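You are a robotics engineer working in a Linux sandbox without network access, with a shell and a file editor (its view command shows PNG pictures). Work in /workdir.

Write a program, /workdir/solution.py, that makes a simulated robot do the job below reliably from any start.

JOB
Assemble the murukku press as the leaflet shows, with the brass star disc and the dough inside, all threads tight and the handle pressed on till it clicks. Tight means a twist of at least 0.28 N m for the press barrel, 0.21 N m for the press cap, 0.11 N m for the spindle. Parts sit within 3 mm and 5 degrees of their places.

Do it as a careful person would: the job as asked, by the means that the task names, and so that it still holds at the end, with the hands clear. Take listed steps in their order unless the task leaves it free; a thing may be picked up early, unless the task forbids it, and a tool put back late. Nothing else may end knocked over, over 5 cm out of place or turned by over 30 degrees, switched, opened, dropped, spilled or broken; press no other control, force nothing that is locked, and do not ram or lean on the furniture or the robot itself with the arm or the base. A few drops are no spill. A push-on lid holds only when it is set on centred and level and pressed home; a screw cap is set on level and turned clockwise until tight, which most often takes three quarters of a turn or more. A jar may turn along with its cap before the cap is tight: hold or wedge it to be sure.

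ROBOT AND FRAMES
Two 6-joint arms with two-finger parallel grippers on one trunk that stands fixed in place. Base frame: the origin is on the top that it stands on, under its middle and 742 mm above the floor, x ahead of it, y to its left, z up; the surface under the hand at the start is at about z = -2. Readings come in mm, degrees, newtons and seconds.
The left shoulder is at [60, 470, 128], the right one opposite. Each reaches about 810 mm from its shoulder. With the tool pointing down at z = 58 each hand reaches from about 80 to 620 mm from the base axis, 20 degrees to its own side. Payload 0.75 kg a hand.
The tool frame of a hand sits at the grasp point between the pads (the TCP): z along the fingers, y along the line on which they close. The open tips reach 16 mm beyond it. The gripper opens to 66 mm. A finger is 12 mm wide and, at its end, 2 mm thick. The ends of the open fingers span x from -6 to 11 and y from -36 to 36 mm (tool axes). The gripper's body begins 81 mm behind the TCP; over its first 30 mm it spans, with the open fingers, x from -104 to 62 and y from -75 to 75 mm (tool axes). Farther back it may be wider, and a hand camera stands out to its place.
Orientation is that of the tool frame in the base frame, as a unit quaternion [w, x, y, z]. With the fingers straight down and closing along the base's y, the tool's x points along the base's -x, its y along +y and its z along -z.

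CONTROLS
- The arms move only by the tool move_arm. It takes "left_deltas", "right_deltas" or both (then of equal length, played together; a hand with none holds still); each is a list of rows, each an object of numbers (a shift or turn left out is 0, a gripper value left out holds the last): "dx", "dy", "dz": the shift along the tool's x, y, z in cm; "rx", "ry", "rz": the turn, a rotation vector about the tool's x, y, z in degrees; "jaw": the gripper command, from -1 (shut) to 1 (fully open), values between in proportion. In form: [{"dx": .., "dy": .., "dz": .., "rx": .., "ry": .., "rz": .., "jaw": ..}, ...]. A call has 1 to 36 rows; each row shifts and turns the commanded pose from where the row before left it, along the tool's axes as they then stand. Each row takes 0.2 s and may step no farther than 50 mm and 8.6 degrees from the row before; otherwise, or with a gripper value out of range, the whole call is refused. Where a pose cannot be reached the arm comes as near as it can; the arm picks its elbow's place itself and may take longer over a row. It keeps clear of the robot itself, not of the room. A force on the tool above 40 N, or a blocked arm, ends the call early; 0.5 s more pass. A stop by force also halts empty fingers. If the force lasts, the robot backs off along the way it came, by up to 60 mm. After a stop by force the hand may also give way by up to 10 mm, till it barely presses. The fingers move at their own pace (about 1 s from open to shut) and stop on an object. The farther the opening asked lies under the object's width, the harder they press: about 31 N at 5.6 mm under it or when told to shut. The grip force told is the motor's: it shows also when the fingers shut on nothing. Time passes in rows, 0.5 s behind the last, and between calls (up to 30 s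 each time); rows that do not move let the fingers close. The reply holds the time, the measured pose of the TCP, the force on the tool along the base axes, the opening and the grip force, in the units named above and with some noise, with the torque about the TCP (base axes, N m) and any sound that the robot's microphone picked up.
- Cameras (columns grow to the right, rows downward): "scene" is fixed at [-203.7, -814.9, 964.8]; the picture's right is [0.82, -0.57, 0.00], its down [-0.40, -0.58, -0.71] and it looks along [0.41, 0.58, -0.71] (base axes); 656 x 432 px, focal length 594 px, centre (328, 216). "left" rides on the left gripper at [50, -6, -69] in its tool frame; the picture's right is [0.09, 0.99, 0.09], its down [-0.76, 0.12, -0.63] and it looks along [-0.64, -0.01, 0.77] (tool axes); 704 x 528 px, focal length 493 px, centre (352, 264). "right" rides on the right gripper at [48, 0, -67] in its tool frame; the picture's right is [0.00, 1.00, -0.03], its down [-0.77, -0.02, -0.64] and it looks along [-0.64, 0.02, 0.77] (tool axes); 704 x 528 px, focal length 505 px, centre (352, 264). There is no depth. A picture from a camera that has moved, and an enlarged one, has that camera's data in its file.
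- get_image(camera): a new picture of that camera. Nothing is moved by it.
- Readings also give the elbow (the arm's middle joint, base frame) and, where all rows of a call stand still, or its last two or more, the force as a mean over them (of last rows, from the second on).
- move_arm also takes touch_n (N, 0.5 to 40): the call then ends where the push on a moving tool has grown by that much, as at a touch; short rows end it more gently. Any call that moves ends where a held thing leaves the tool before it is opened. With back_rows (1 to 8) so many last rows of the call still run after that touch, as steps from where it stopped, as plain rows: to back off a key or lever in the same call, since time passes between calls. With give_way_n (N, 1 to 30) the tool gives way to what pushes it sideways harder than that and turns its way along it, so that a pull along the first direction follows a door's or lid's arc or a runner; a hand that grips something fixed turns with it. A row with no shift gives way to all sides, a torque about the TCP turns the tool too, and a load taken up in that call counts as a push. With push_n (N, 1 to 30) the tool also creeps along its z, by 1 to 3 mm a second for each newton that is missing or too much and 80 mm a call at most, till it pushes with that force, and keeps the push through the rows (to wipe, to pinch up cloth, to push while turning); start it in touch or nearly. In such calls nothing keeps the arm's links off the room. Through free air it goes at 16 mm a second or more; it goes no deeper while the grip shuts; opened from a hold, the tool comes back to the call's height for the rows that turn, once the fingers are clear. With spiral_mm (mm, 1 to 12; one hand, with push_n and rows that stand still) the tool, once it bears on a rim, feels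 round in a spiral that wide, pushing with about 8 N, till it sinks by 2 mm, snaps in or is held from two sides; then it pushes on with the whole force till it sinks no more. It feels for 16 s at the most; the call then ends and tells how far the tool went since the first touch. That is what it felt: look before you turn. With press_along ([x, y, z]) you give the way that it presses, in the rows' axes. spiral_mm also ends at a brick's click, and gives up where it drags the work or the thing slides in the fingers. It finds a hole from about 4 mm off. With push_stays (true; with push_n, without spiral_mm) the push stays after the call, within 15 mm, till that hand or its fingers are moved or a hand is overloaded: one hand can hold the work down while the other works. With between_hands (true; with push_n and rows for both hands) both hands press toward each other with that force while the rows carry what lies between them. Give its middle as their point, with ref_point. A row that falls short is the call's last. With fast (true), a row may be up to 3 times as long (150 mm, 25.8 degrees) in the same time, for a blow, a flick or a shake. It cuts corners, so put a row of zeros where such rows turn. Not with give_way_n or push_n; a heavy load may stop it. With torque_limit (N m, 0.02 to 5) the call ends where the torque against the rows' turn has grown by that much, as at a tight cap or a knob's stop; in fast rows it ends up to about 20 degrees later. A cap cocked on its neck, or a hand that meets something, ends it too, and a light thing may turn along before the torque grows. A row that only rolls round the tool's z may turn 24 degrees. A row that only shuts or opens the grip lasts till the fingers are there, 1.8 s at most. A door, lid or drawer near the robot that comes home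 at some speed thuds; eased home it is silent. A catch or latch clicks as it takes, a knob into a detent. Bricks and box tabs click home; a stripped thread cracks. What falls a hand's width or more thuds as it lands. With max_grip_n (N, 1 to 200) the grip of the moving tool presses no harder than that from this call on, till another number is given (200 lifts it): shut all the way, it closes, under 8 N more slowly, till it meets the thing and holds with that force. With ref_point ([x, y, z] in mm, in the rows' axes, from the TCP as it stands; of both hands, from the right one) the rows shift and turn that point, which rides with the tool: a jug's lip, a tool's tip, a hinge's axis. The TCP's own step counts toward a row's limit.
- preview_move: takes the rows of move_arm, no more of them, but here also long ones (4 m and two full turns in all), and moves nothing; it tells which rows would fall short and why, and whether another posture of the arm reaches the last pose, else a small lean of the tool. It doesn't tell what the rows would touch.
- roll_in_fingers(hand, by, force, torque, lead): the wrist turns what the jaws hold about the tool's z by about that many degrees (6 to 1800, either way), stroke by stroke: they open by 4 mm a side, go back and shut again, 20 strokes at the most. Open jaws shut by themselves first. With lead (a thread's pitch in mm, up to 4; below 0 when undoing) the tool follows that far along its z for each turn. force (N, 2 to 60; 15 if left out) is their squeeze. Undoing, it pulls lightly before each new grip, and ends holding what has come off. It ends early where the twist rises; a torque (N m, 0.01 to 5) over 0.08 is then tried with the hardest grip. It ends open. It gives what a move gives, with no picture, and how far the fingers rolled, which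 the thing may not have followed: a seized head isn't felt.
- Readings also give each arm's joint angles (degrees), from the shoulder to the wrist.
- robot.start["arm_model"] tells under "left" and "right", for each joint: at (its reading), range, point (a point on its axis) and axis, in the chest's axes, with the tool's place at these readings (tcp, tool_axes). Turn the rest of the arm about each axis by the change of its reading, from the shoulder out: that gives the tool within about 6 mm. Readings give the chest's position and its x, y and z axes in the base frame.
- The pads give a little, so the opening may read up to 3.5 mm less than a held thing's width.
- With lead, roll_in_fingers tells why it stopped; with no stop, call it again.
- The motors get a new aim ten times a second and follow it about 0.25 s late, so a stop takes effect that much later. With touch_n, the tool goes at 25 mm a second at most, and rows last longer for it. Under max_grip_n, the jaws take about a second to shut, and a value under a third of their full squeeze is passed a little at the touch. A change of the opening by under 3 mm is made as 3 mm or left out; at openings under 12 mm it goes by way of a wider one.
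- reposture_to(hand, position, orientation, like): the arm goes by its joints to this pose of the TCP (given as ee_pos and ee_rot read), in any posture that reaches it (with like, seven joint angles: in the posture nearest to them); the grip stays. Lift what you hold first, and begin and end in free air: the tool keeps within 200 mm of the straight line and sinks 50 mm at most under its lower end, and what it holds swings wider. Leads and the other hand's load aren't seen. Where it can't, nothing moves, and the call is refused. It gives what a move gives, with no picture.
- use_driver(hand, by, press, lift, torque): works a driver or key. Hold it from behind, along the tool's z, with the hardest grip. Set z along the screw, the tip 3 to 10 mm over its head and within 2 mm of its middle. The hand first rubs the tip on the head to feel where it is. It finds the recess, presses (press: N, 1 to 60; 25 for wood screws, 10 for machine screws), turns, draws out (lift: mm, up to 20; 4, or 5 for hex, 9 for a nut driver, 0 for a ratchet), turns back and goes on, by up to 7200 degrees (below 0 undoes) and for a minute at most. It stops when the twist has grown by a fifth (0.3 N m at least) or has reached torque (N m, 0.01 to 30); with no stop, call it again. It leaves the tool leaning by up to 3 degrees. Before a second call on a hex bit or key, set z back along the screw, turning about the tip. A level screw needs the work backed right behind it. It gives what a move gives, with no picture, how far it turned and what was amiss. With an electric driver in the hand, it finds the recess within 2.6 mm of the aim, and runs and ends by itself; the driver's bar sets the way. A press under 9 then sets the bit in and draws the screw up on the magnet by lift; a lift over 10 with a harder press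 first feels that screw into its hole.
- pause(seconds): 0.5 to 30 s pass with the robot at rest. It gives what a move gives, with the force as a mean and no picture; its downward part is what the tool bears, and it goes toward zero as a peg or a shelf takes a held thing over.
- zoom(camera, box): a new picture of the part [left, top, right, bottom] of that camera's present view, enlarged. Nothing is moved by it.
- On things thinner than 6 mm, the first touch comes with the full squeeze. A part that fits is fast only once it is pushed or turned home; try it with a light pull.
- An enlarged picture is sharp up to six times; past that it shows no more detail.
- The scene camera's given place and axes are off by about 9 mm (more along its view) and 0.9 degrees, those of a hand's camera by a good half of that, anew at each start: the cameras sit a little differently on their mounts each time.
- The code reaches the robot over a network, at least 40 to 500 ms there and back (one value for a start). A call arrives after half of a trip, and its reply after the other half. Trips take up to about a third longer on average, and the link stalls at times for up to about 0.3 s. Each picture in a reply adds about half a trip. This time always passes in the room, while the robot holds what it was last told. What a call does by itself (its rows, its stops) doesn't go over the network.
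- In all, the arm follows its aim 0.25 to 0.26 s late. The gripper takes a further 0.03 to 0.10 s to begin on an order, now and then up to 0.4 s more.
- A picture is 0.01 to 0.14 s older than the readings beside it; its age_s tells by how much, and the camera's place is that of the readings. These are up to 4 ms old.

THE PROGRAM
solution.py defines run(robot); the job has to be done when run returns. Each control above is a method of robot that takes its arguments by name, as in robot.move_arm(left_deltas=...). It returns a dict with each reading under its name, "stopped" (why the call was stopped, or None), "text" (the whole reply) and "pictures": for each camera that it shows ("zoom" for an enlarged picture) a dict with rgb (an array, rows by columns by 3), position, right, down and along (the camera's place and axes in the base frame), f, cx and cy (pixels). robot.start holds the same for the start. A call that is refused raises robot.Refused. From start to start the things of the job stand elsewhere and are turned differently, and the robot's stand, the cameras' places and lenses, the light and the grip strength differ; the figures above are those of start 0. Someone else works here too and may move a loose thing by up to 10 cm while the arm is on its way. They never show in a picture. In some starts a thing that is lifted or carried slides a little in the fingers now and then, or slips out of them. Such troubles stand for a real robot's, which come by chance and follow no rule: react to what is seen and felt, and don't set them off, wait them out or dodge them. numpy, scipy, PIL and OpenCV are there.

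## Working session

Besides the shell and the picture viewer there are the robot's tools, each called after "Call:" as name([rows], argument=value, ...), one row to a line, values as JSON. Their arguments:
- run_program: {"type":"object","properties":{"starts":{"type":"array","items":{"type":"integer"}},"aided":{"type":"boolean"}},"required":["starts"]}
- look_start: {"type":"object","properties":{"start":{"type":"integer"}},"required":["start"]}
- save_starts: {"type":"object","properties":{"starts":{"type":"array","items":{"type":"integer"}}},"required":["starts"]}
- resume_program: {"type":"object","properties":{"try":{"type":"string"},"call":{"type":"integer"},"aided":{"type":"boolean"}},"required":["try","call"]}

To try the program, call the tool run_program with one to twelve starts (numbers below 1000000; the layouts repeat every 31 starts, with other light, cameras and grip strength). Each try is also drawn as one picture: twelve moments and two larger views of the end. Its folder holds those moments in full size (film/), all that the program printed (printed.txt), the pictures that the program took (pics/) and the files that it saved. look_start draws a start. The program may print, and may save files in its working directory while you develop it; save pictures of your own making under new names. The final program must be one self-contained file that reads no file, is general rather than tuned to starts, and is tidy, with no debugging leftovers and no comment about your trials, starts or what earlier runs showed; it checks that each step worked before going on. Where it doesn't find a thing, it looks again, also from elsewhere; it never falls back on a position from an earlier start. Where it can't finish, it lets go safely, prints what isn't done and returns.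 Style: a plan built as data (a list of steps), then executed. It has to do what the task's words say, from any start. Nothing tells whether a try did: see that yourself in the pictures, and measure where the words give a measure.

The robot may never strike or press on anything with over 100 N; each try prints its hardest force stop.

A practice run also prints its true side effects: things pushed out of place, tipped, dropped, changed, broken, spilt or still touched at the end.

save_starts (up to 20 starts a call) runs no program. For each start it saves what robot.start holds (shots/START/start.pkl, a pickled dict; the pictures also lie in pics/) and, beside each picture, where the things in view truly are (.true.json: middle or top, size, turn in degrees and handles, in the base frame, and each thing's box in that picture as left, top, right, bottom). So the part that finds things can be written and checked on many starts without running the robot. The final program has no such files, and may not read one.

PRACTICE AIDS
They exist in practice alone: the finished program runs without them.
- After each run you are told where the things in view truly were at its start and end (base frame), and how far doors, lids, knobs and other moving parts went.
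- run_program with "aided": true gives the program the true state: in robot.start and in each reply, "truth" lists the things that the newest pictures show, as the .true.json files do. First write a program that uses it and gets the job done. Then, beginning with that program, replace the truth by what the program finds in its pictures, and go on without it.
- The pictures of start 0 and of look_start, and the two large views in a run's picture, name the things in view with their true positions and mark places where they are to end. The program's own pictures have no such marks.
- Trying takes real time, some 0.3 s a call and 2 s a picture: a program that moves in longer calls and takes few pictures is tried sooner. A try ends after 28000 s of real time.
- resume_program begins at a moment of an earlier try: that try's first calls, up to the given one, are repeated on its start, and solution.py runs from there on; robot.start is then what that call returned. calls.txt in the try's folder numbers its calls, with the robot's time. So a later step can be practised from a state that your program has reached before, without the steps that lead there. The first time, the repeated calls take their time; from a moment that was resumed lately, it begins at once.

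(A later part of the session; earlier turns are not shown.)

```bash
cd /workdir && cat src/e_world.py src/f_site.py && cat tools/devtail.py && cat tools/show.sh tools/ed.py tools/ck.py
```

```text
# --------------------------------------------------------------------- world

PICTURE_SLACK = np.array([0.3, 0.3, 0.3, 0.06, 0.06, 0.06])     # what the arm's model leaves unexplained
SIGHTING_SLACK = np.array([0.2, 0.3, 0.3, 0.003])               # model errors: height, tilts, size
LAID_OUT, SEATED, LOOSE = (0.5, 0.1), (0.8, 0.3), (4.0, 4.0)    # slack of a part's height and lean
MOVED_COST = 50.0
CELL = 4.0


@dataclass(eq=False)
class Placement:
    """A part during a time in which it stays put."""
    part: Part
    pose: np.ndarray
    rest: float             # expected height above the table
    slack: tuple            # how far its height and its lean may be from that
    sightings: list = field(default_factory=list)

    @property
    def at(self):
        return self.pose[:3, 3]

    @property
    def yaw(self):
        return bearing(self.pose[:3, 0])


class World:
    """Estimates the parts' poses, their scale, the table's height and the arms' errors together."""

    def __init__(self, arms):
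        self.arms = arms
        self.table, self.scale = -4.0, 1.0
        self.placements = []
        self.current = {}
        self.mounted = {}                   # the parts of the press, and their heights at scale 1
        self.fixtures = np.zeros((0, 3))    # points on other things that stand in the way
        self.cost = 0.0

    def expect(self, part, T, rest, slack):
        """Begin a new placement of the part."""
        self.current[part] = Placement(part, T, rest, slack)
        self.placements = [p for p in self.placements if p.sightings or p in self.current.values()]
        self.placements.append(self.current[part])
        return self.current[part]

    def expect_press(self, axis):
        """The press has been handled, and stands near this point now."""
        for part, height in self.mounted.items():
            rest, topmost = self.scale * height, part is list(self.mounted)[-1]
            placed = pose((*axis[:2], self.table + rest), (0, 0, self.current[part].yaw))
            self.expect(part, placed, rest, LOOSE if topmost else SEATED)

    def top_of(self, part):
        return apply(self.current[part].pose, self.scale * part.height * UP)

    def headroom(self, berth, but=None, floor=-1000.0):
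        """A function that tells how far some points are above the floor and all things within berth."""
        def cells(points):
            return tuple(np.clip(np.round(points[:, :2] / CELL) + 200, 0, 399).astype(int).T)

        things = np.concatenate([self.fixtures] + [
            apply(placement.pose @ spun(turn), self.scale * part.cloud)
            for part, placement in self.current.items() if part is not but
            for turn in ((0, 40, 80) if part is TRIPOD and not placement.sightings else (0,))])
        tops = np.full((400, 400), floor)
        np.maximum.at(tops, cells(things), things[:, 2])
        tops = cv2.dilate(tops, cv2.getStructuringElement(cv2.MORPH_ELLIPSE, [2 * round(berth / CELL) + 1] * 2))
        return lambda points: np.min(points[:, 2] - tops[cells(points)])

    def hider(self, picture, part):
        """A test for the points that the other parts hide in the picture."""
        def hidden(points):
            covered = np.zeros(len(points), bool)
            for other in self.current.values():
                if other.part is not part:
                    into = np.diag([1 / self.scale] * 3 + [1]) @ inverse(other.pose)
                    covered |= other.part.hides(apply(into, points), apply(into, picture.eye))
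            return covered
        return hidden

    def spot(self, picture, part, guess, radius, expected=False):
        """The part's sighting within radius of guess, or None.

        A part that is expected there may also be in shade, mostly hidden, higher, lower or tilted.
        """
        hidden, best, shape, guesses = self.hider(picture, part), None, part, [guess]
        if expected:
            shape = replace(part, colour="any")
            guesses += [raised(guess, height) for height in (5, -5, 10)]
            guesses += [nudged(guess, np.r_[0, 0, 0, 11 * toward(a)]) for a in range(0, 360, 60)]
        places = (place for T in guesses
                  for place in likely_places(picture, shape, T, self.scale, radius, 1 if radius <= 30 else 3, hidden))
        for place in places:
            for farther in (0, -0.04, 0.04, -0.08, 0.08):
                start = pose(farther * (place[:3, 3] + part.height * UP - picture.eye)) @ place
                fit = fit_part(picture, part, start, self.scale, (10, 10, 10, 2, 2, 10), hidden)
                in_view = fit.in_view / (max(0.5, fit.exposed) if expected else 1) if fit else 0
                enough = 0.35 if expected and fit and fit.quality > SURE_FIT else 0.55
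                if in_view > enough and (best is None or fit.quality > best.quality):
                    best = fit
                if in_view < 0.45 or not 0.45 < fit.quality < SURE_FIT:
                    break
            if expected and best and best.quality > SURE_FIT:
                break
        return best if best and best.quality > GOOD_FIT else None

    def misses(self, picture, part):
        """Whether the picture shows the part's place without the part."""
        fit = fit_outline(picture, lambda eye: part.outline(eye, True), self.current[part].pose, self.scale,
                          (2, 2, 2, 1, 1, 1), (12, 8, 5, 3.5), self.hider(picture, part))
        return fit is not None and len(fit.points) > 30 and fit.quality < 0.45

    def observe(self, picture, wanted, within=np.inf):
        """Find the wanted parts anywhere, and known ones within a distance near their places; returns those seen."""
        sightings = {}
        for part in PARTS:
            known = self.current.get(part)
            if known and (any(sighting.picture is picture for sighting in known.sightings)
                          or part not in wanted and np.linalg.norm(self.top_of(part) - picture.eye) > within):
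                continue
            sighting = known and self.spot(picture, part, known.pose, 30, part in wanted)
            if not sighting and part in wanted:
                rest = known.rest if known else part.rest
                sighting = self.spot(picture, part, pose((300, 0, self.table + rest)), 510)
                if sighting:
                    self.expect(part, sighting.pose, rest, LOOSE if known else LAID_OUT)
            if sighting:
                sightings[part] = sighting
        picture.shed()
        self.record(sightings)
        return sightings

    def record(self, sightings):
        """Take in one picture's sightings; one that contradicts the rest marks a moved part."""
        for part, sighting in sightings.items():
            self.current[part].sightings.append(sighting)
        allowed, suspects = self.cost + MOVED_COST + 10 * len(sightings), list(sightings)
        while suspects and self.adjust() > allowed:
            part = min(suspects, key=self.cost_without_newest)
            suspects.remove(part)
            old = self.current[part]
            self.expect(part, sightings[part].pose, old.rest, LOOSE).sightings.append(old.sightings.pop())
            if not suspects:
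                self.adjust()

    def cost_without_newest(self, part):
        sightings = self.current[part].sightings
        newest = sightings.pop()
        cost = self.adjust()
        sightings.append(newest)
        return cost

    def adjust(self):
        """Bundle adjustment over all sightings; returns the remaining cost."""
        pictures = list(dict.fromkeys(s.picture for p in self.placements for s in p.sightings))
        slots, size = {}, 2
        for owner in [*self.arms, *self.placements, *pictures]:
            width = len(ERROR_SPREAD) if isinstance(owner, Arm) else 6
            slots[owner] = np.arange(size, size + width)
            size += width
        for _ in range(8):
            normal, pull, cost = np.zeros((size, size)), np.zeros(size), 0.0
            for columns, jacobian, miss in self.conditions(slots, pictures):
                normal[np.ix_(columns, columns)] += jacobian.T @ jacobian
                pull[columns] += jacobian.T @ miss
                cost += miss @ miss
            step = np.linalg.solve(normal + 1e-4 * np.eye(size), pull)
            self.table += step[0]
            self.scale += step[1]
            for arm in self.arms:
                arm.errors = arm.errors + step[slots[arm]]
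            for placement in self.placements:
                placement.pose = nudged(placement.pose, step[slots[placement]])
            for picture in pictures:
                picture.slack = picture.slack + step[slots[picture]]
            self.cost = cost - step @ pull
            if step @ pull < 0.5:
                break
        for picture in pictures:
            picture.camera = nudged(picture.arm.camera_at(picture.q)[0], picture.slack)
        return self.cost

    def conditions(self, slots, pictures):
        """Weighted linear conditions (columns, jacobian, miss) on a step of all unknowns."""
        def prior(columns, miss, spread):
            return columns, np.diag(1 / np.asarray(spread, float)), np.asarray(miss) / spread

        yield prior([0, 1], [-4 - self.table, 1 - self.scale], (6, 0.06))
        for arm in self.arms:
            yield prior(slots[arm], -arm.errors, ERROR_SPREAD)
        camera_steps = {}
        for picture in pictures:
            camera, camera_steps[picture] = picture.arm.camera_at(picture.q)
            picture.camera = nudged(camera, picture.slack)
            yield prior(slots[picture], -picture.slack, PICTURE_SLACK)
        for placement in self.placements:
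            own = slots[placement]
            height, lean = placement.slack
            lean = max(lean, 1.0) if placement.part is SPINDLE else lean
            yield prior(own[3:], np.cross(placement.pose[:3, 2], UP) / RAD, (lean, lean, 30))
            gap = self.table + placement.rest - placement.at[2]
            yield [0, own[2]], np.array([[-1.0, 1.0]]) / height, np.array([gap]) / height
            for sighting in placement.sightings:
                picture = sighting.picture
                by_part, by_camera, by_scale, miss = self.edge_conditions(placement, sighting)
                yield (np.r_[own, slots[picture], slots[picture.arm], 1],
                       np.c_[by_part, by_camera, by_camera @ camera_steps[picture], by_scale], miss)

    def edge_conditions(self, placement, sighting):
        """A sighting's edges boiled down to seven conditions, allowing for model errors."""
        picture, root = sighting.picture, np.sqrt(sighting.weights)[:, None]
        points = self.facing_like(placement, sighting)
        miss = ((sighting.uv - picture.project(points)) * sighting.normals).sum(1) * root[:, 0]
        rate = picture.edge_gradient(points, sighting.normals) * root

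        def about(origin):
            return np.c_[rate, np.cross(points - origin, rate) * RAD, ((points - origin) * rate).sum(1)]

        by_part, by_camera, central = about(placement.at), -about(picture.eye), about(points.mean(0))
        basis = np.linalg.qr(central)[0].T
        errors = basis @ central[:, [2, 3, 4, 6]] * SIGHTING_SLACK
        whiten = np.linalg.solve(np.linalg.cholesky(np.eye(7) + errors @ errors.T), basis)
        return whiten @ by_part[:, :6], whiten @ by_camera[:, :6], whiten @ by_part[:, 6] / self.scale, whiten @ miss

    def facing_like(self, placement, sighting):
        """The sighting's points on the placed part, turned by its symmetry to face as they did."""
        turn = bearing(placement.pose[:3, :3].T @ sighting.pose[:3, 0])
        if placement.part.period:
            turn -= wrapped(turn, placement.part.period)
        return apply(placement.pose @ spun(turn), self.scale * sighting.points)


# --------------------------------------------------------- room on the table

GROUND = np.stack(np.meshgrid(np.arange(40, 400, CELL), np.arange(-220, 200, CELL), indexing="ij"), -1)
MAST_BERTH = 155.0      # from the robot's middle to the axis of a turning hand


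def table_room(world, pictures):
    """For each cell of GROUND, how far the bare table extends round it."""
    points = np.dstack([GROUND, np.full(GROUND.shape[:2], world.table)])
    views, votes = np.zeros((2, *GROUND.shape[:2]))
    for arm in {picture.arm for picture in pictures}:
        own = [(picture, picture.project(points)) for picture in pictures if picture.arm is arm]
        colours = np.log([sample(cv2.blur(picture.rgb.astype(np.float32), (5, 5)), uv) + 1 for picture, uv in own])
        seen = np.array([picture.shows(uv) for picture, uv in own])
        tints = np.diff(colours, axis=-1)
        bare = np.linalg.norm(tints - np.median(tints[seen], axis=0), axis=-1) < 0.12
        views += seen.sum(0)
        votes += (seen & bare).sum(0)
    bare = votes > 0.3 * views
    for leg in LEGS:
        foot = apply(world.current[TRIPOD].pose, world.scale * FOOT_CIRCLE * toward(leg))
        bare |= np.linalg.norm(points - foot, axis=-1) < 2 * FOOT_RADIUS
    return CELL * cv2.distanceTransform(cv2.medianBlur(bare.astype(np.uint8), 5), cv2.DIST_L2, 5)


def best_site(world, room, reaches):
    """The tripod's pose with most room for its feet, its hands and the arms' reaches."""
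    sites = GROUND[::2, ::2]

    def distance(point):
        return np.linalg.norm(sites - point[:2], axis=-1)

    margins = [reach - distance(arm.shoulder) for arm, reach in reaches]
    margins += [distance(other.at) - world.scale * (other.part.radius + FOOT_CIRCLE + FOOT_RADIUS)
                for other in world.current.values() if other.part is not TRIPOD]
    margins.append(distance(np.zeros(2)) - MAST_BERTH)
    options = []
    for yaw in range(0, 120, 10):
        feet = [sites + world.scale * FOOT_CIRCLE * toward(yaw + leg)[:2] for leg in LEGS]
        spare = [sample(room, (foot - GROUND[0, 0])[..., ::-1] / CELL) - world.scale * FOOT_RADIUS for foot in feet]
        cramp = np.exp(-np.array(margins + spare) / 10).sum(0)
        options.append((cramp.min(), pose((*sites.reshape(-1, 2)[cramp.argmin()], world.table), (0, 0, yaw))))
    return min(options, key=lambda option: option[0])[1]
# ---- development harness
import pickle as _pk, os as _os, sys as _sys, json as _js, time as _tm, traceback as _tb, io as _io
np.set_printoptions(suppress=True, linewidth=200, precision=2)
_LOG = open('log.txt', 'w')
def log(*a):
    print(*a, file=_LOG); _LOG.flush()
exec(open('/workdir/tools/common.py').read())
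class Proxy:
    def __init__(s, robot, n=0):
        s.r, s.n, s.start, s.Refused, s.truth, s.t0 = robot, n, robot.start, robot.Refused, {}, _tm.time()
        s.note(robot.start)
    def note(s, o):
        for t in o.get('truth') or []:
            b = s.truth.get(t['name']); held = [TN[a.load.part.name] for a in (RIG[0].arms if RIG else []) if a.load]
            if b and 'centre' in t and t['name'] not in held and np.abs(np.subtract(t['centre'], b['centre'])).max() > 2.5: log('  MOVED', t['name'], b['centre'], t['centre'], t.get('tilt'))
            s.truth[t['name']] = t
    def __getattr__(s, name):
        def call(**kw):
            s.n += 1
            o = getattr(s.r, name)(**kw); s.note(o)
            h = kw.get('hand') or ('left' if 'left_deltas' in kw else 'right')
            opts = {k: (len(v) if k.endswith('deltas') else v) for k, v in kw.items() if k not in ('position', 'orientation', 'like')}
            if h + '_ee_pos' in o:
                std = ('time', 'left_', 'right_', 'chest', 'left joints allow', 'right joints allow')
                extra = [l for l in o['text'].split('\n') if l and not l.startswith(std)]
                log(f"   #{s.n} t{o['time']:.0f} {name[:6]} {opts} p{o[h+'_ee_pos']} F{o[h+'_contact_force']} M{o[h+'_ft_torque']} o{o[h+'_opening']} g{o[h+'_grip_force']}", 'STOP:' + str(o['stopped']) if o['stopped'] else '', extra or '')
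            else: log(f"   #{s.n} {name} {opts}", o.get('text', '')[:200] if name == 'preview_move' else '')
            return o
        return call
_IMS = {}
def _im(f, near):
    f = f if _os.path.exists(f) and f.startswith('/workdir/runs') else _os.path.join(_os.path.dirname(near), _os.path.basename(f))
    o = cv2.imread(f, -1); _IMS[id(o)] = (f, o); return o
class _P(_pk.Pickler):
    def persistent_id(s, o):
        if isinstance(o, Proxy): return ('robot',)
        if isinstance(o, np.ndarray) and o.dtype == np.uint8 and o.size > 100000:
            if id(o) not in _IMS:
                _IMS[id(o)] = (_os.path.abspath(f'im_{len(_IMS)}.png'), o); cv2.imwrite(_IMS[id(o)][0], o)
            return ('image', _IMS[id(o)][0])
        if isinstance(o, Part) and o in PARTS: return ('part', o.name)
        if isinstance(o, type) and globals().get(o.__name__) is o and o.__module__ == Arm.__module__: return ('class', o.__name__)
def save(rig, name):
    for p in rig.world.placements:
        for x in p.sightings: x.picture.shed()
    n = rig.left.robot.n
    _P(open(f'ck_{n:04d}_{name}.pkl', 'wb')).dump((n, rig)); log('== checkpoint', name, n, 'real %.0f s' % (_tm.time() - rig.left.robot.t0))
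def load(f, proxy):
    class U(_pk.Unpickler):
        def persistent_load(s, i): return proxy if i[0] == 'robot' else _im(i[1], f) if i[0] == 'image' else globals()[i[1]] if i[0] == 'class' else next(p for p in PARTS if p.name == i[1])
    n, rig = U(open(f, 'rb')).load()
    if proxy: proxy.n = n
    return rig
_observe = World.observe
def _obs(self, picture, *a, **k):
    n = list(self.placements); t = _tm.process_time(); S = _observe(self, picture, *a, **k)
    log('  seen', ' '.join(f'{p.name}:{v.quality:.2f}/{v.in_view:.1f}' for p, v in S.items()), '| cost %.1f s %.3f table %.1f' % (self.cost, self.scale, self.table), 'new', [p.part.name for p in self.placements if p not in n], 'slack', picture.slack, '%.1fs' % (_tm.process_time() - t))
    if getattr(picture, 'n', 0) and getattr(RIG[0], 'done', 0):
        if a and a[0] and a[0][0] not in S:
            log('  MISSED', a[0][0].name, picture.n); _MISS.append(1)
            if len(_MISS) < 5: RIG[0].missed = (picture, a[0][0]); save(RIG[0], 'miss'); del RIG[0].missed
        L = picture.arm.load
        overlay(picture, [(p, self.current[p].pose) for p in self.current if p in S or p in (a[0] if a else ())] + ([(L.part, picture.arm.tool @ L.pose)] if L else []), self.scale, 'obs')
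    return S
World.observe = _obs
_look = Arm.look
def _lk(self):
    p = _look(self); p.n = self.robot.n; return p
Arm.look = _lk
_settle = Arm.settle
def _st(self, target, point=FINGERTIP, *a, **k):
    n = self.robot.n; r = _settle(self, target, point, *a, **k)
    log('  settled', self.robot.n - n, 'calls, miss', difference(self.tool @ pose(point), target @ pose(point)), 'sag', self.sag); return r
Arm.settle = _st
def report(rig):
    TP = true_poses(list(rig.left.robot.truth.values()))
    for a in rig.arms: log(a.side, a.errors)
    for p in rig.world.current.values(): log(' ', p.part.name, len(p.sightings), p.at, 'tilt %.1f' % tilt_of(p.pose), difference(p.pose, TP[p.part])[:3] if p.part in TP else '')
def truth(rig, *names):
    for n in names: log('  TRUE', rig.left.robot.truth.get(TN[n]))
def run(robot):
    proxy = Proxy(robot)
    try:
        t0 = robot.start.get('time', 0) or robot.start.get('t', 0)
        if RESUME and 'time' not in robot.start: t0 = robot.pause(seconds=0.5)['time'] - 0.8; _X.append(1)
        rig = load(RESUME[min(RESUME, key=lambda t: abs(t - t0))], proxy) if RESUME and t0 > 1 else Rig(proxy); RIG.append(rig); proxy.n += len(_X)
        if 'script' in globals(): return script(rig)
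        for number, step in list(enumerate(PLAN))[getattr(rig, 'done', 0):STOP]:
            log('=====', number, step[0])
            ok = carry_out(proxy, rig, *step); rig.done = number + 1
            if not ok:
                print('Not done:', step[0]); log('GIVE UP'); give_up(proxy, rig); return
            if number == 0: report(rig)
            if proxy.truth or number == 0: save(rig, f's{number}')
        print('ok', proxy.n, 'calls; real %.0f s' % (_tm.time() - proxy.t0))
    except Exception:
        log(_tb.format_exc()); _print(_tb.format_exc()[-300:])
RIG, _MISS, _X = [], [], []
_print = print
def print(*a, **k):
    if 'file' not in k: log('!!', *a)
    _print(*(str(x)[:130] if 'file' not in k else x for x in a), **k)
_ml = Arm.measure_load
_fp = fit_outline
_FITS = []
def fit_outline(*a, **k):
    f = _fp(*a, **k); _FITS.append(round(f.quality, 2) if f else 0); return f
def _m(self, p):
    _FITS.clear(); b = self.load.pose; r = _ml(self, p); L = self.load
    log('  LOAD', L.part.name, 'foot', L.foot, 'lean', L.pose[:2, 2] / RAD, 'moved', L.foot - b[:3, 3], 'q', _FITS[0], max(_FITS), len(_FITS), 'vs truth', _vs(L.part, self.tool @ L.pose)); return r
Arm.measure_load = _m
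def _vs(part, T):
    TP = true_poses(list(RIG[0].left.robot.truth.values()))
    return (apply(T, part.height / 2 * UP) - apply(TP[part], part.height / 2 * UP), RIG[0].left.robot.truth[TN[part.name]]['tilt']) if part in TP else ''
_ins = Rig.inspect
def _i(self, part, h, axis):
    r = _ins(self, part, h, axis); P = self.world.current[part]
    log('  INSPECT', part.name, 'proud %.2f tilt %.1f' % (r, tilt_of(P.pose)), P.at, 'moved', (P.at - axis)[:2], 'vs truth', _vs(part, P.pose), 'tripod yaw', self.left.robot.truth.get('press tripod', {}).get('yaw')); return r
Rig.inspect = _i
_dip = Arm.dip
def _d(self, point, depth, force):
    p = apply(self.tool, point); _dip(self, point, depth, force); log('  DIP %.1f' % depth, apply(self.tool, point) - p)
Arm.dip = _d
_tw = Arm.twist
_TW = []
def _t(self, seconds=0.0):
    r = _tw(self, seconds); _TW.append(('m%.2f' if seconds else '%.2f') % r); return r
Arm.twist = _t
_tts = turn_to_stop
def turn_to_stop(arm, *a):
    p, r0 = arm.tool[:3, 3], arm.rolled; r = _tts(arm, *a); log('  STROKE', r, '%.0f..%.0f' % (r0, arm.rolled), p, arm.tool[:3, 3] - p, arm.opening, ' '.join(_TW).replace('0.', '.')); _TW.clear(); return r
def overlay(picture, items, s, name):
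    im = cv2.resize(picture.rgb, None, fx=1, fy=1)
    for part, T in items: draw(im, picture, part, T, s, r=1)
    cv2.imwrite(f'ov_{picture.n:04d}_{name}.jpg', im[..., ::-1])
def scene(rig, at, half=90):
    r = rig.left.robot; p = Picture(SCENE0[0] if SCENE0 else r.get_image(camera='scene')['pictures']['scene'])
    if not SCENE0: SCENE0.append(dict(rgb=p.rgb, f=p.f, cx=p.centre[0]+.5, cy=p.centre[1]+.5, position=p.eye, right=p.camera[:3,0], down=p.camera[:3,1], along=p.camera[:3,2]))
    c = p.project(np.array(at, float)); h = half * p.pixels_per_mm(np.array(at, float))
    r.zoom(camera='scene', box=[int(max(0, c[0]-1.5*h)), int(max(0, c[1]-h)), int(min(p.rgb.shape[1], c[0]+1.5*h)), int(min(p.rgb.shape[0], c[1]+h))])
SCENE0 = []
_ls = likeliest_shift
def likeliest_shift(m):
    r = _ls(m)
    if m: log('  LANDED', m[-1], 'next', r[:2])
    return r
_roll = Arm.roll
def _r(self, angle, pace):
    p = self.tool[:3, 3]; _roll(self, angle, pace)
    if self.load and angle: log('  TURNIN', angle, self.tool[:3, 3] - p)
Arm.roll = _r
_note = Proxy.note
_Y = {}
def _n(s, o):
    _note(s, o); T = {t['name']: t for t in o.get('truth') or []}
    for a, b, k in (('press tripod', 'press barrel', 4), ('press barrel', 'press cap', 8), ('press cap', 'spindle', 10)):
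        if a in T and b in T and RIG:
            y = T[b]['yaw'] - T[a]['yaw']
            if getattr(RIG[0], 'done', 0) > k and b in _Y and abs(wrapped(y - _Y[b])) > 1.5: log('  TURNED', b, wrapped(y - _Y[b]), 'at', s.n, 'twists', _TW[-2:])
            elif getattr(RIG[0], 'done', 0) > k and b in _Y: continue
            _Y[b] = y
Proxy.note = _n
#!/bin/bash
# show.sh RUN_startN FROMSTEP [calls] : log from a step on
f=$(ls -d /workdir/runs/$1)/log.txt
sed -n "/^===== ${2:-0} /,/^===== ${TO:-99} /p" $f | grep -v "^   #.*\(get_image\|zoom\)" | grep -v "^  File\|^    [a-z~^]\|^     \|^Traceback" | { if [ -z "$3" ]; then grep -v "^   #.*[^']$" ; else cat; fi; } | sed "s/move_a {'\(left\|right\)_deltas': /mv /; s/ sag \[.*//; s/ slack \[[^]]*\]//; s/array//; s/  */ /g; s/\[ /[/g; s/ 0\./ ./g; s/-0\./-./g" | cut -c1-${W:-200}
def sub(f,a,b):
    f='/workdir/'+f; s=open(f).read(); assert s.count(a)==1,(f,a,s.count(a)); open(f,'w').write(s.replace(a,b))
def between(f,a,b,new):
    f='/workdir/'+f; s=open(f).read(); i=s.index(a); j=s.index(b,i) if b else len(s); open(f,'w').write(s[:i]+new+s[j:])
exec(open('/workdir/tools/lib.py').read())
def load(f):
    f=glob.glob('/workdir/runs/'+f)[0]
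    st=re.search(r'start(\d+)',f)[1]; g=f'/workdir/shots/{st}/start.pkl'; FAKE=type('R',(),dict(start=pickle.load(open(g,'rb')) if os.path.exists(g) else None))
    def im(g): return cv2.imread(g if os.path.exists(g) and g.startswith('/workdir/runs') else os.path.join(os.path.dirname(f),os.path.basename(g)),-1)
    class U(pickle.Unpickler):
        def persistent_load(s, i): return FAKE if i[0]=='robot' else im(i[1]) if i[0]=='image' else globals()[i[1]] if i[0]=='class' else next(p for p in PARTS if p.name==i[1])
    return U(open(f,'rb')).load()[1]
```

```bash
cd /workdir && cat src/b_shapes.py src/c_vision.py
```

```text
# -------------------------------------------------------------------- shapes
# A solid gives the edges that it shows to an eye, as (points, tangents), and
# tells which points it hides from that eye.

SKIN = 0.05


def segment(a, b, count):
    along = (np.arange(count)[:, None] + 0.8) / (count + 0.6)
    return a + along * (b - a), np.tile(unit(b - a), (count, 1))


def rounded(points, one, other, fillet, eye):
    """Where a rounded edge between faces with these normals shows, and if it is a silhouette."""
    facing_one = ((eye - points) * one).sum(1, keepdims=True)
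    facing_other = ((eye - points) * other).sum(1, keepdims=True)
    silhouette = facing_one * facing_other < 0
    normal = np.where(silhouette, abs(facing_other) * one + abs(facing_one) * other, one + other)
    return points + fillet * (unit(normal) - one - other), silhouette[:, 0]


class Tube:
    """Upright tube. shows: o/O outer rim below/above, i/I inner rim, s sides."""

    def __init__(self, inner, outer, bottom, top, shows, fillet=0.0, at=(0, 0, 0)):
        self.inner, self.outer, self.bottom, self.top = inner, outer, bottom, top
        self.shows, self.fillet, self.at = shows, fillet, np.array(at, float)

    def edges(self, eye):
        rims = {"o": (self.outer, self.bottom), "O": (self.outer, self.top),
                "i": (self.inner, self.bottom), "I": (self.inner, self.top)}
        for key, (radius, z) in rims.items():
            if key in self.shows:
                count = 64 if radius > 16 else 28
                angle = (np.arange(count) + 0.5) * 2 * np.pi / count
                out = np.c_[np.cos(angle), np.sin(angle), np.zeros(count)]
                points, tangents = self.at + radius * out + z * UP, np.cross(UP, out)
                if self.fillet and key in "oO":
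                    points, silhouette = rounded(points, out, UP if key == "O" else -UP, self.fillet, eye)
                    sharp = silhouette | (self.fillet < 1)
                    points, tangents = points[sharp], tangents[sharp]
                yield points, tangents
        if "s" in self.shows:
            half = np.arccos(min(1, self.outer / (flat_distance(eye, self.at) + 1e-9))) / RAD
            count = 12 if self.top - self.bottom > 24 else 5
            for side in (half, -half):
                foot = self.at + self.outer * toward(bearing(eye - self.at) + side)
                yield segment(foot + self.bottom * UP, foot + self.top * UP, count)

    def hides(self, points, eye):
        start, ray = points - self.at, eye - points
        rise = np.where(abs(ray[:, 2]) < 1e-9, 1e-9, ray[:, 2])
        skin = SKIN + 0.3 * self.fillet
        a = (self.bottom + skin - start[:, 2]) / rise
        b = (self.top - skin - start[:, 2]) / rise
        enter, leave = np.minimum(a, b).clip(0), np.maximum(a, b).clip(None, 1)
        start, ray = start[:, :2], ray[:, :2]
        nearest = np.clip(-(start * ray).sum(1) / ((ray ** 2).sum(1) + 1e-9), enter, leave)
        radius = [np.linalg.norm(start + t[:, None] * ray, axis=1) for t in (nearest, enter, leave)]
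        return ((enter < leave) & (radius[0] < self.outer - skin)
                & (np.maximum(radius[1], radius[2]) > self.inner + SKIN))


class Prism:
    """Upright regular prism with a corner at the given bearing."""

    def __init__(self, sides, radius, bottom, top, corner):
        angles = corner + np.arange(sides) * 360 / sides
        self.corners = np.array([radius * toward(a) for a in angles])
        self.bottom, self.top = bottom * UP, top * UP
        self.normals = np.array([toward(a + 180 / sides) for a in angles] + [UP, -UP])
        self.levels = np.r_[[radius * np.cos(np.pi / sides)] * sides, top, -bottom]

    def edges(self, eye):
        for a, b in zip(self.corners, np.roll(self.corners, 1, 0)):
            yield segment(a + self.top, b + self.top, 5)
            yield segment(a + self.bottom, b + self.bottom, 5)
            yield segment(a + self.bottom, a + self.top, 3)

    def hides(self, points, eye):
        rate = (eye - points) @ self.normals.T
        t = (self.levels - SKIN - points @ self.normals.T) / np.where(abs(rate) < 1e-9, 1e-9, rate)
        return np.where(rate < 0, t, 0).max(1).clip(0) < np.where(rate >= 0, t, 1).min(1).clip(None, 1)


class Rod:
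    """Round bar between two points."""

    def __init__(self, a, b, radius):
        self.a, self.b, self.radius = np.array(a, float), np.array(b, float), radius

    def edges(self, eye):
        side = self.radius * unit(np.cross(self.b - self.a, eye - self.a))
        yield segment(self.a + side, self.b + side, 6)
        yield segment(self.a - side, self.b - side, 6)

    def hides(self, points, eye):
        ray = unit(eye - points)[:, None]
        centres = np.linspace(self.a, self.b, 10)[None] - points[:, None]
        ahead = (centres * ray).sum(2, keepdims=True).clip(0)
        return np.linalg.norm(centres - ahead * ray, axis=2).min(1) < self.radius - 0.2


class Block:
    """Box with rounded edges."""

    def __init__(self, centre, half, fillet):
        self.centre, self.half, self.fillet = np.array(centre, float), np.array(half, float), fillet
        self.normals = np.r_[np.eye(3), -np.eye(3)]
        self.levels = np.tile(self.half, 2) - 0.3 * fillet + self.normals @ self.centre

    def edges(self, eye):
        for axis, first, second in product(range(3), (1, -1), (1, -1)):
            along, one, other = np.roll(np.eye(3), -axis, 0) * [[1], [first], [second]]
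            middle, reach = self.centre + (one + other) * self.half, along * (self.half - self.fillet)
            points, tangents = segment(middle - reach, middle + reach, int(reach.sum() / 2) + 2)
            points, silhouette = rounded(points, one, other, self.fillet, eye)
            yield points[silhouette], tangents[silhouette]

    hides = Prism.hides


class Star:
    """Outline of a six-pointed opening."""

    def __init__(self, centre, outer, inner, point):
        self.corners = np.array([centre + (inner if k % 2 else outer) * toward(point + 30 * k)
                                 for k in range(12)])

    def edges(self, eye):
        following = np.roll(self.corners, 1, 0)
        yield (self.corners + following) / 2, unit(following - self.corners)

    def hides(self, points, eye):
        return np.zeros(len(points), bool)


@dataclass(eq=False)
class Part:
    """A thing at scale 1, with its origin under its middle."""
    name: str
    round_solids: list
    other_solids: list
    period: float       # it looks the same after this turn; 0 if it is round
    radius: float
    height: float
    rest: float         # height above the table at which it is laid out
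    colour: str
    patch: tuple        # radius and height of a circle on it that has this colour
    warp: np.ndarray = field(default_factory=lambda: np.eye(3))

    @cached_property
    def cloud(self):
        """Points all round the part, about 8 mm apart."""
        points = np.concatenate([points for solid in self.round_solids + self.other_solids
                                 for a in range(20, 360, 90) for points, _ in solid.edges(500 * (toward(a) + UP))])
        points = np.r_[[[0, 0, 0], [0, 0, self.height]], points]
        return points[np.unique(np.round(points / (8, 8, 4)), axis=0, return_index=True)[1]]

    def outline(self, eye, only_round=False):
        eye = np.linalg.solve(self.warp, eye)
        solids = self.round_solids + ([] if only_round else self.other_solids)
        edges = [edge for solid in solids for edge in solid.edges(eye)]
        points, tangents = (np.concatenate(column) for column in zip(*edges))
        seen = ~self.hides(points, eye)
        seen &= abs((unit(eye - points) * tangents).sum(1)) < 0.985
        return points[seen] @ self.warp.T, tangents[seen] @ self.warp.T

    def hides(self, points, eye):
        return np.any([s.hides(points, eye) for s in self.round_solids + self.other_solids], axis=0)


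LEGS = (90, 210, 330)
FOOT_CIRCLE, FOOT_RADIUS = 72.1, 10.7

TRIPOD = Part(
    "tripod", [Tube(28.85, 36.05, 61.0, 76.5, "oOI"), Tube(20.95, 28.85, 61.0, 65.25, "iI")],
    [solid for leg in LEGS for solid in (
        Tube(0, FOOT_RADIUS, 0, 7.1, "O", 0.6, FOOT_CIRCLE * toward(leg)),
        Rod(39.7 * toward(leg) + 62.2 * UP, 54.8 * toward(leg) + 55.6 * UP, 4.75),
        Rod(60.3 * toward(leg) + 47 * UP, 70.9 * toward(leg) + 12 * UP, 4.75))],
    120, 36.0, 76.5, 0.0, "brass", (32.5, 76.5))
DISC = Part(
    "star disc", [Tube(0, 27.5, 0, 2.8, "O")],
    [Star(11.5 * toward(a) + 2.8 * UP, 6.8, 3.25, 0) for a in (0, 120, 240)],
    120, 27.5, 2.8, 12.2, "brass", (23.0, 2.8))
BARREL = Part(
    "barrel", [Tube(24.8, 27.95, 0, 85.2, "oOI"), Tube(24.8, 27.5, 10, 75, "s")], [],
    0, 28.0, 85.2, 4.0, "brass", (26.3, 85.2))
DOUGH = Part(
    "dough", [Tube(0, 21.5, 0, 55, "oOs", 4.8), Tube(0, 18.5, 55, 58.0, "O")], [],
    0, 21.5, 58.0, 4.0, "dough", (12.0, 57.5))
PISTON = Part(
    "piston", [Tube(0, 24.2, 0, 7.1, "oO"), Tube(0, 8.9, 7.1, 21.9, "oOs")], [],
    0, 24.2, 24.0, 4.0, "brass", (17.0, 7.1))
CAP = Part(
    "cap", [Tube(0, 31.7, 0, 11.5, "oO", 0.7), Tube(5.25, 13.0, 11.5, 27.1, "I")],
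    [Prism(6, 16.1, 11.5, 27.1, 30)],
    60, 32.0, 27.1, 4.0, "brass", (24.0, 11.5))
SPINDLE = Part(
    "spindle", [Tube(0, 4.85, 35, 69.2, "s"), Tube(0, 11.8, 69.2, 85.2, "oOs"),
                Tube(0, 3.45, 85.2, 95, "s")], [],
    0, 12.0, 98.0, 4.0, "steel", (8.0, 85.2))
HANDLE = Part(
    "handle", [Tube(0, 10.7, 0, 16.9, "O")],
    [Block((33.1 * end, 0, 8.65), (22.7, 7.7, 8.65), 4.3) for end in (1, -1)],
    180, 56.0, 18.0, 4.0, "brass", (6.0, 17.5))
PARTS = (TRIPOD, DISC, BARREL, DOUGH, PISTON, CAP, SPINDLE, HANDLE)
AS_HELD = {     # what shows of these parts from close by, in the fingers
    SPINDLE: replace(SPINDLE, round_solids=[Tube(0, 4.85, 0, 35, "os"), *SPINDLE.round_solids]),
    HANDLE: replace(HANDLE, round_solids=[Tube(0, 10.8, 0, 17.5, "O", 1.7)], period=0),
}

FINGERTIP = np.array([3.2, 0.0, 16.0])      # middle of the fingers' ends, tool frame
FULL_OPENING = 66.0


def finger_section(opening, side, back):
    """Corners of a finger's cross-section so far behind its end, in the tool frame."""
    far, near = -5.0 - 0.361 * back, 5.05 + 0.196 * back
    inner, outer = -0.09 + 0.101 * back, 1.51 + 0.453 * back
    return FINGERTIP + [[x, side * (opening / 2 + y), -back]
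                        for x, y in ((far, inner), (near, inner), (near, outer), (far, outer))]


def finger_outline(opening):
    edges = []
    for side in (1, -1):
        end, root = finger_section(opening, side, 0), finger_section(opening, side, 36)
        edges += [segment(end[0], end[1], 10), segment(end[1], end[2], 2),
                  segment(end[0], root[0], 14), segment(end[2], root[2], 14)]
    return tuple(np.concatenate(column) for column in zip(*edges))


def hand_cloud(opening):
    """Points on the underside of the fingers, the camera and the gripper's body, in the tool frame."""
    fingers = [finger_section(opening, side, back) for side in (1, -1) for back in range(0, 97, 12)]
    camera = product(np.linspace(25, 80, 4), np.linspace(-31, 31, 4), [-44])
    body = product(np.linspace(-104, 62, 9), np.linspace(-75, 75, 8), [-81])
    return np.concatenate([*fingers, list(camera), list(body)])


# -------------------------------------------------------------------- vision

OPPONENT = np.array([[1 / 3, 1 / 3, 1 / 3], [0.8, 0, -0.8], [-0.4, 0.8, -0.4]], np.float32)
COLOURS = {                      # ranges of hue (degrees) and saturation
    "brass": ((15, 62), (0.42, 1.0)),
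    "dough": ((12, 70), (0.15, 0.66)),
    "steel": ((0, 360), (0.0, 0.28)),
    "any": ((0, 360), (0.0, 1.0)),
}
GOOD_FIT, SURE_FIT = 0.76, 0.85  # share of a part's edges that a picture has to show


def sample(image, uv, border=cv2.BORDER_CONSTANT, method=cv2.INTER_LINEAR):
    uv = uv.astype(np.float32)
    return cv2.remap(image, uv[..., 0], uv[..., 1], method, borderMode=border)


class Picture:
    """A camera picture with the best present estimate of the camera's pose."""

    def __init__(self, data):
        self.rgb = np.ascontiguousarray(data["rgb"], np.uint8)
        self.f = float(data["f"])
        self.centre = np.array([data["cx"], data["cy"]], float) - 0.5
        self.camera = pose_from_axes(data["position"], [data["right"], data["down"], data["along"]])
        self.blocked = np.zeros(self.rgb.shape[:2], np.uint8)
        self._edge_maps = {}

    @cached_property
    def channels(self):
        return cv2.GaussianBlur(self.rgb.astype(np.float32), (0, 0), 0.8) @ OPPONENT.T

    @cached_property
    def hsv(self):
        return cv2.cvtColor(cv2.blur(self.rgb, (3, 3)).astype(np.float32) / 255, cv2.COLOR_RGB2HSV)

    @cached_property
    def noise(self):
        step = self.channels[::3, 2::3][:, :200] - self.channels[::3, :-2:3][:, :200]
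        return max(0.4, float(np.median(np.linalg.norm(step, axis=2))) / 2)

    def shed(self):
        """Free the memory of what was derived from the pixels."""
        self._edge_maps = {}
        for name in ("channels", "hsv"):
            vars(self).pop(name, None)

    @property
    def eye(self):
        return self.camera[:3, 3]

    def project(self, points):
        local = (points - self.eye) @ self.camera[:3, :3]
        return self.centre + self.f * local[..., :2] / np.maximum(local[..., 2:], 1)

    def project_edges(self, points, tangents):
        uv = self.project(points)
        along = unit(self.project(points + 0.1 * tangents) - uv)
        return uv, np.c_[along[:, 1], -along[:, 0]]

    def pixels_per_mm(self, point):
        return self.f / max(20.0, (point - self.eye) @ self.camera[:3, 2])

    def edge_gradient(self, points, normals):
        """Pixels that each edge moves along its normal per mm that its point moves."""
        local = (points - self.eye) @ self.camera[:3, :3]
        rate = np.c_[normals, -(normals * local[:, :2]).sum(1) / local[:, 2]]
        return self.f / local[:, 2:] * rate @ self.camera[:3, :3].T

    def shows(self, uv):
        rows, columns = self.blocked.shape
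        ok = np.all((uv > 4) & (uv < (columns - 5, rows - 5)), axis=-1)
        ok[ok] = self.blocked[uv[ok][:, 1].astype(int), uv[ok][:, 0].astype(int)] == 0
        return ok

    def block(self, points):
        """Ignore the pixels behind the convex hull of these points."""
        hull = cv2.convexHull(self.project(points).clip(-20000, 20000).astype(np.int32))
        cv2.fillConvexPoly(self.blocked, hull, 1)
        cv2.polylines(self.blocked, [hull], True, 1, int(self.f / 50))

    def agreement(self, uv, normals, blur):
        """How well edges with these normals fit the picture at uv, from -1 to 1."""
        if blur not in self._edge_maps:
            gx = cv2.Sobel(self.channels, cv2.CV_32F, 1, 0) / 8
            gy = cv2.Sobel(self.channels, cv2.CV_32F, 0, 1) / 8
            weight = (self.blocked == 0) / ((gx * gx + gy * gy).sum(2) + (5 * self.noise) ** 2)
            doubled = np.dstack([(gx * gx - gy * gy).sum(2) * weight, 2 * (gx * gy).sum(2) * weight])
            self._edge_maps[blur] = cv2.GaussianBlur(doubled.astype(np.float32), (0, 0), blur)
        x, y = normals.T
        found = sample(self._edge_maps[blur], uv)
        return found[..., 0] * (x * x - y * y) + found[..., 1] * 2 * x * y

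    def nearest_edges(self, uv, normals, reach):
        """Offset along each normal to the likeliest edge, and whether there is one."""
        steps = np.arange(-reach - 1, reach + 1.01, 0.5)
        across = uv[:, None] + steps[None, :, None] * normals[:, None]
        along = np.c_[-normals[:, 1], normals[:, 0]][:, None]
        strips = [sample(self.channels, across + shift * along, cv2.BORDER_REPLICATE, cv2.INTER_CUBIC)
                  for shift in (-1.5, 0, 1.5)]
        profile = sum(strips) / 3
        slope = np.linalg.norm(profile[:, 2:] - profile[:, :-2], axis=2)
        sideways = np.linalg.norm(strips[2] - strips[0], axis=2)[:, 2:-2] / 3
        before, here, after = slope[:, :-2], slope[:, 1:-1], slope[:, 2:]
        peak = (here >= before) & (here > after) & (here > 2.5 * self.noise) & (here > 1.8 * sideways)
        merit = peak * np.sqrt(here) * np.exp(-0.5 * (steps[2:-2] / (0.7 * reach)) ** 2)
        best = np.arange(len(uv)), merit.argmax(1)
        bend = np.minimum(before[best] - 2 * here[best] + after[best], -1e-6)
        found = merit[best] > 0
        offset = steps[2:-2][best[1]] + 0.25 * (before[best] - after[best]) / bend
        return np.where(found, offset, 0.0), found

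    def has_colour(self, uv, colour):
        hue, saturation, value = np.moveaxis(sample(self.hsv, uv, method=cv2.INTER_NEAREST), -1, 0)
        hues, saturations = COLOURS[colour]
        return ((hue >= hues[0]) & (hue <= hues[1]) & (value > 0.1 * (colour != "any"))
                & (saturation >= saturations[0]) & (saturation <= saturations[1]))


@dataclass(eq=False)
class Sighting:
    """An outline fitted to a picture."""
    picture: Picture
    pose: np.ndarray
    points: np.ndarray      # on the model, at scale 1
    uv: np.ndarray
    normals: np.ndarray
    weights: np.ndarray
    quality: float          # share of the edges in view that were found
    in_view: float          # share of the outline that is in view; a long one counts as whole sooner
    exposed: float          # the share that is not hidden


def fit_outline(picture, outline, guess, scale, spread, reaches, hidden=None):
    """Fit a pose to the picture's edges; spread is how far it may be from guess."""
    T = guess
    prior = 1 / np.square(spread)
    for reach in reaches:
        points, tangents = outline(apply(inverse(T), picture.eye) / scale)
        placed = apply(T, scale * points)
        uv, normals = picture.project_edges(placed, tangents @ T[:3, :3].T)
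        exposed = ~hidden(placed) if hidden else np.ones(len(placed), bool)
        seen = picture.shows(uv) & exposed
        if seen.sum() < 16:
            return None
        points, uv, normals = points[seen], uv[seen], normals[seen]
        offset, found = picture.nearest_edges(uv, normals, reach)
        uv = uv + offset[:, None] * normals
        slack = max(0.5, reach / 4)
        for _ in range(3):
            placed = apply(T, scale * points)
            miss = ((uv - picture.project(placed)) * normals).sum(1)
            weights = found / (1 + (miss / slack) ** 2) / (2 * slack) ** 2
            rate = picture.edge_gradient(placed, normals)
            jacobian = np.c_[rate, np.cross(placed - T[:3, 3], rate) * RAD]
            T = nudged(T, np.linalg.solve(jacobian.T @ (jacobian * weights[:, None]) + np.diag(prior),
                                          jacobian.T @ (weights * miss) + prior * difference(guess, T)))
    quality = float(np.mean(found & (abs(miss) < 2 * slack)))
    shares = np.minimum([seen.sum(), exposed.sum()], 200) / min(len(seen), 200)
    return Sighting(picture, T, points, uv, normals, weights, quality, *shares)


def fit_part(picture, part, guess, scale, spread, hidden=None):
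    """Fit a part that lies within a few mm of guess, at any turn about its axis."""
    density = picture.pixels_per_mm(apply(guess, scale * part.height * UP))
    fine = max(2.0, 0.7 * density)
    reaches = [max(fine, mm * density) for mm in (4, 3, 2, 1.2, 0, 0)]
    if part.period:
        rough = fit_outline(picture, lambda eye: part.outline(eye, True), guess, scale, spread,
                            reaches[:4], hidden)
        if rough is None:
            return None

        def merit(T):
            points, tangents = part.outline(apply(inverse(T), picture.eye) / scale)
            uv, normals = picture.project_edges(apply(T, scale * points), tangents @ T[:3, :3].T)
            return picture.agreement(uv[None], normals, 1.5).mean()

        guess = max((rough.pose @ spun(a) for a in np.arange(-part.period / 2, part.period / 2, 3)), key=merit)
        reaches = reaches[1:]
    return fit_outline(picture, part.outline, guess, scale, spread, reaches, hidden)


def likely_places(picture, part, guess, scale, radius, count, hidden):
    """Level shifts of guess, within radius, at which the picture resembles the part."""
    tile = min(radius, 30.0)
    tiles = np.arange(-np.ceil((radius - tile) / 60), np.ceil((radius - tile) / 60) + 1) * 60
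    patch = scale * np.array([part.patch[0] * toward(a) + part.patch[1] * UP for a in range(0, 360, 30)])
    places = []
    for x, y in product(tiles, tiles):
        T = pose((x, y, 0)) @ guess
        top = apply(T, scale * part.height * UP)
        density = picture.pixels_per_mm(top)
        margin = (tile + (part.radius if count == 1 else 0)) * density
        uv = picture.project(top)
        if np.any(uv < -margin) or np.any(uv > np.array(picture.blocked.shape[::-1]) + margin):
            continue
        blur = 1.5 if density < 2.5 else 3.0
        steps = np.arange(-tile, tile + 0.01, max(0.6, 1.4 * blur / density))
        shifts = np.stack(np.meshgrid(steps, steps, [0.0]), -1).reshape(-1, 1, 3)
        uv = picture.project(apply(T, patch) + shifts)
        in_view = picture.shows(uv)
        coloured = (picture.has_colour(uv, part.colour) & in_view).sum(1)
        shifts = shifts[coloured >= np.maximum(3, 0.7 * in_view.sum(1))]
        if not len(shifts):
            continue
        points, tangents = part.outline(apply(inverse(T), picture.eye) / scale, True)
        points, tangents = apply(T, scale * points), tangents @ T[:3, :3].T
        normals = picture.project_edges(points, tangents)[1]
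        merit = picture.agreement(picture.project(points + shifts), normals, blur)
        merit = (merit * ~hidden(points)).mean(1)
        places.append((merit.max(), pose(shifts[merit.argmax(), 0]) @ T))
    chosen = []
    for _, T in sorted(places, key=lambda place: -place[0]):
        if len(chosen) < count and all(flat_distance(T[:3, 3], other[:3, 3]) > 8 for other in chosen):
            chosen.append(T)
    return chosen


def fit_camera_mount(picture, told_mount, opening):
    """The camera's pose in the tool frame, from where it sees the fingers."""
    picture.camera = told_mount
    points, tangents = finger_outline(opening)
    normals = picture.project_edges(points, tangents)[1]
    sideways = np.arange(-14, 14.1, 1.0)
    shifts = np.stack(np.meshgrid(sideways, sideways, np.arange(-24, 24.1, 2.0)), -1).reshape(-1, 1, 3)
    shifts = shifts @ told_mount[:3, :3].T
    merit = picture.agreement(picture.project(points + shifts), normals, 3.0).sum(1)
    fit = fit_outline(picture, lambda eye: (points, tangents), pose(shifts[merit.argmax(), 0]), 1.0,
                      (10, 10, 10, 0.5, 0.5, 0.5), (12, 6, 3, 2, 2))
    return inverse(fit.pose) @ told_mount if fit else told_mount
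```

```bash
cd /workdir && cat tools/layouts.py tools/lib.py tools/common.py tools/build.py | head -120; ls shots | tr '\n' ' '; ls runs/040_start13
```

```text
exec(open('/workdir/src/kin0.py').read())
import json,cv2,sys
sys.path.insert(0,'tools');from montage import montage
ims=[]
for s in range(31):
    T={}
    for ss in(s,s+31):
      for c in ['scene','left','right']:
        try:
            for t in json.load(open(f'shots/{ss}/pics/000_{c}.true.json'))['things']: T[t['name']]=t
        except FileNotFoundError: pass
    im=np.full((270,400,3),40,np.uint8);k=.4
    px=lambda p:(int(200-p[1]*k),int(250-p[0]*k))
    sc=T['press tripod']['size'][0]/146.7
    for n,t in T.items():
        if 'size' not in t: continue
        c=np.array(t['centre']);R=Rz(t['yaw'])
        if n=='press tripod':
            c=c+R@[0,-18.3*sc,0];cv2.circle(im,px(c),int(36*sc*k),(255,200,0),1);tc=c
            for a in(90,210,330): cv2.circle(im,px(c+R@Rz(a)@[73*sc,0,0]),4,(255,200,0),-1)
        elif t['size'][0]==t['size'][1]: cv2.circle(im,px(c),int(t['size'][0]/2*k),(255,255,255) if n=='spindle' else (200,160,0),-1)
        else: cv2.polylines(im,[np.array([px(c+R@(np.array([a,b,0])*t['size'])/2) for a,b in((1,1),(1,-1),(-1,-1),(-1,1))])],True,(200,200,200))
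    z=T['press tripod']['foot_top_z'][0]
    rr=np.sqrt(591**2-(243*sc+19+z+72)**2);rl=np.sqrt(591**2-(157*sc+5+z+72)**2)
    cv2.circle(im,px([60,-470]),int(rr*k),(255,80,80),1);cv2.circle(im,px([60,470]),int(rl*k),(80,160,255),1);cv2.circle(im,px([0,0]),20,(150,150,150),-1)
    ims.append(im[:,30:370])
    extra=[n for n in T if n not in('press tripod','star disc','dough roll','piston','press barrel','press cap','spindle','wooden handle','disc tray','noodle disc','spindle tray','murukku press leaflet')]
    if extra: print(s,[(n,T[n]['centre']) for n in extra])
montage(ims,'tmp/m.png',6)
import os
os.environ['OMP_NUM_THREADS']='1';os.environ['OPENBLAS_NUM_THREADS']='1'
import sys,glob,pickle,time,json
sys.path.insert(0,'/workdir/tools')
from montage import montage
for _f in sorted(glob.glob('/workdir/src/[a-j]_*.py')): exec(compile(open(_f).read(),_f,'exec'))
exec(open('/workdir/tools/common.py').read())
np.set_printoptions(suppress=True,linewidth=200,precision=2)
TN={'tripod':'press tripod','star disc':'star disc','barrel':'press barrel','dough':'dough roll','piston':'piston','cap':'press cap','spindle':'spindle','handle':'wooden handle'}
def true_poses(truth):
    T={t['name']:t for t in truth};out={}
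    for p in PARTS:
        t=T.get(TN[p.name])
        if t is None: continue
        P=pose([*t['centre'][:2],t['foot_top_z'][0]],(0,0,t['yaw']))
        if p is TRIPOD: P=P@pose((0,-18.2*t['size'][0]/146.7,0))
        out[p]=P
    return out
def draw(im,pic,part,T,s,col=(0,255,255),r=0):
    P,_=part.outline(apply(inverse(T),pic.eye)/s)
    for u in pic.project(apply(T,s*P)).clip(-9,2000):
        cv2.circle(im,(int(round(u[0])),int(round(u[1]))),r,col,-1)
    return im
import sys,glob
# build.py final | build.py dev [ck=GLOB] [stop=N] [script=FILE]
src=''.join(open(f).read() for f in sorted(glob.glob('/workdir/src/[a-j]_*.py')))
if sys.argv[1]=='final': out=src.rstrip()+'\n'
else:
    o=dict(a.split('=') for a in sys.argv[2:])
    import os,re
    ck={}
    for g in (o['ck'].split(',') if 'ck' in o else []):
        f=glob.glob('/workdir/runs/'+g)[0]; n=int(re.search(r'ck_(\d+)',f)[1])
        ck[[float(l.split()[1]) for l in open(os.path.dirname(f)+'/calls.txt') if l.split()[0]==str(n)][0]]=f
    out=src+f'\nRESUME={ck!r}\nSTOP={o.get("stop",99)}\n'+open('/workdir/tools/devtail.py').read()+(open(o['script']).read() if 'script' in o else '')
    print(ck)
compile(out,'solution.py','exec');open('/workdir/solution.py','w').write(out)
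0 1 10 11 12 13 14 15 16 17 18 19 2 20 21 22 23 24 25 26 27 28 29 3 30 31 32 33 34 35 36 37 38 39 4 5 6 7 8 9 calls.txt
film
film.png
log.txt
pics
printed.txt
solution.py
```

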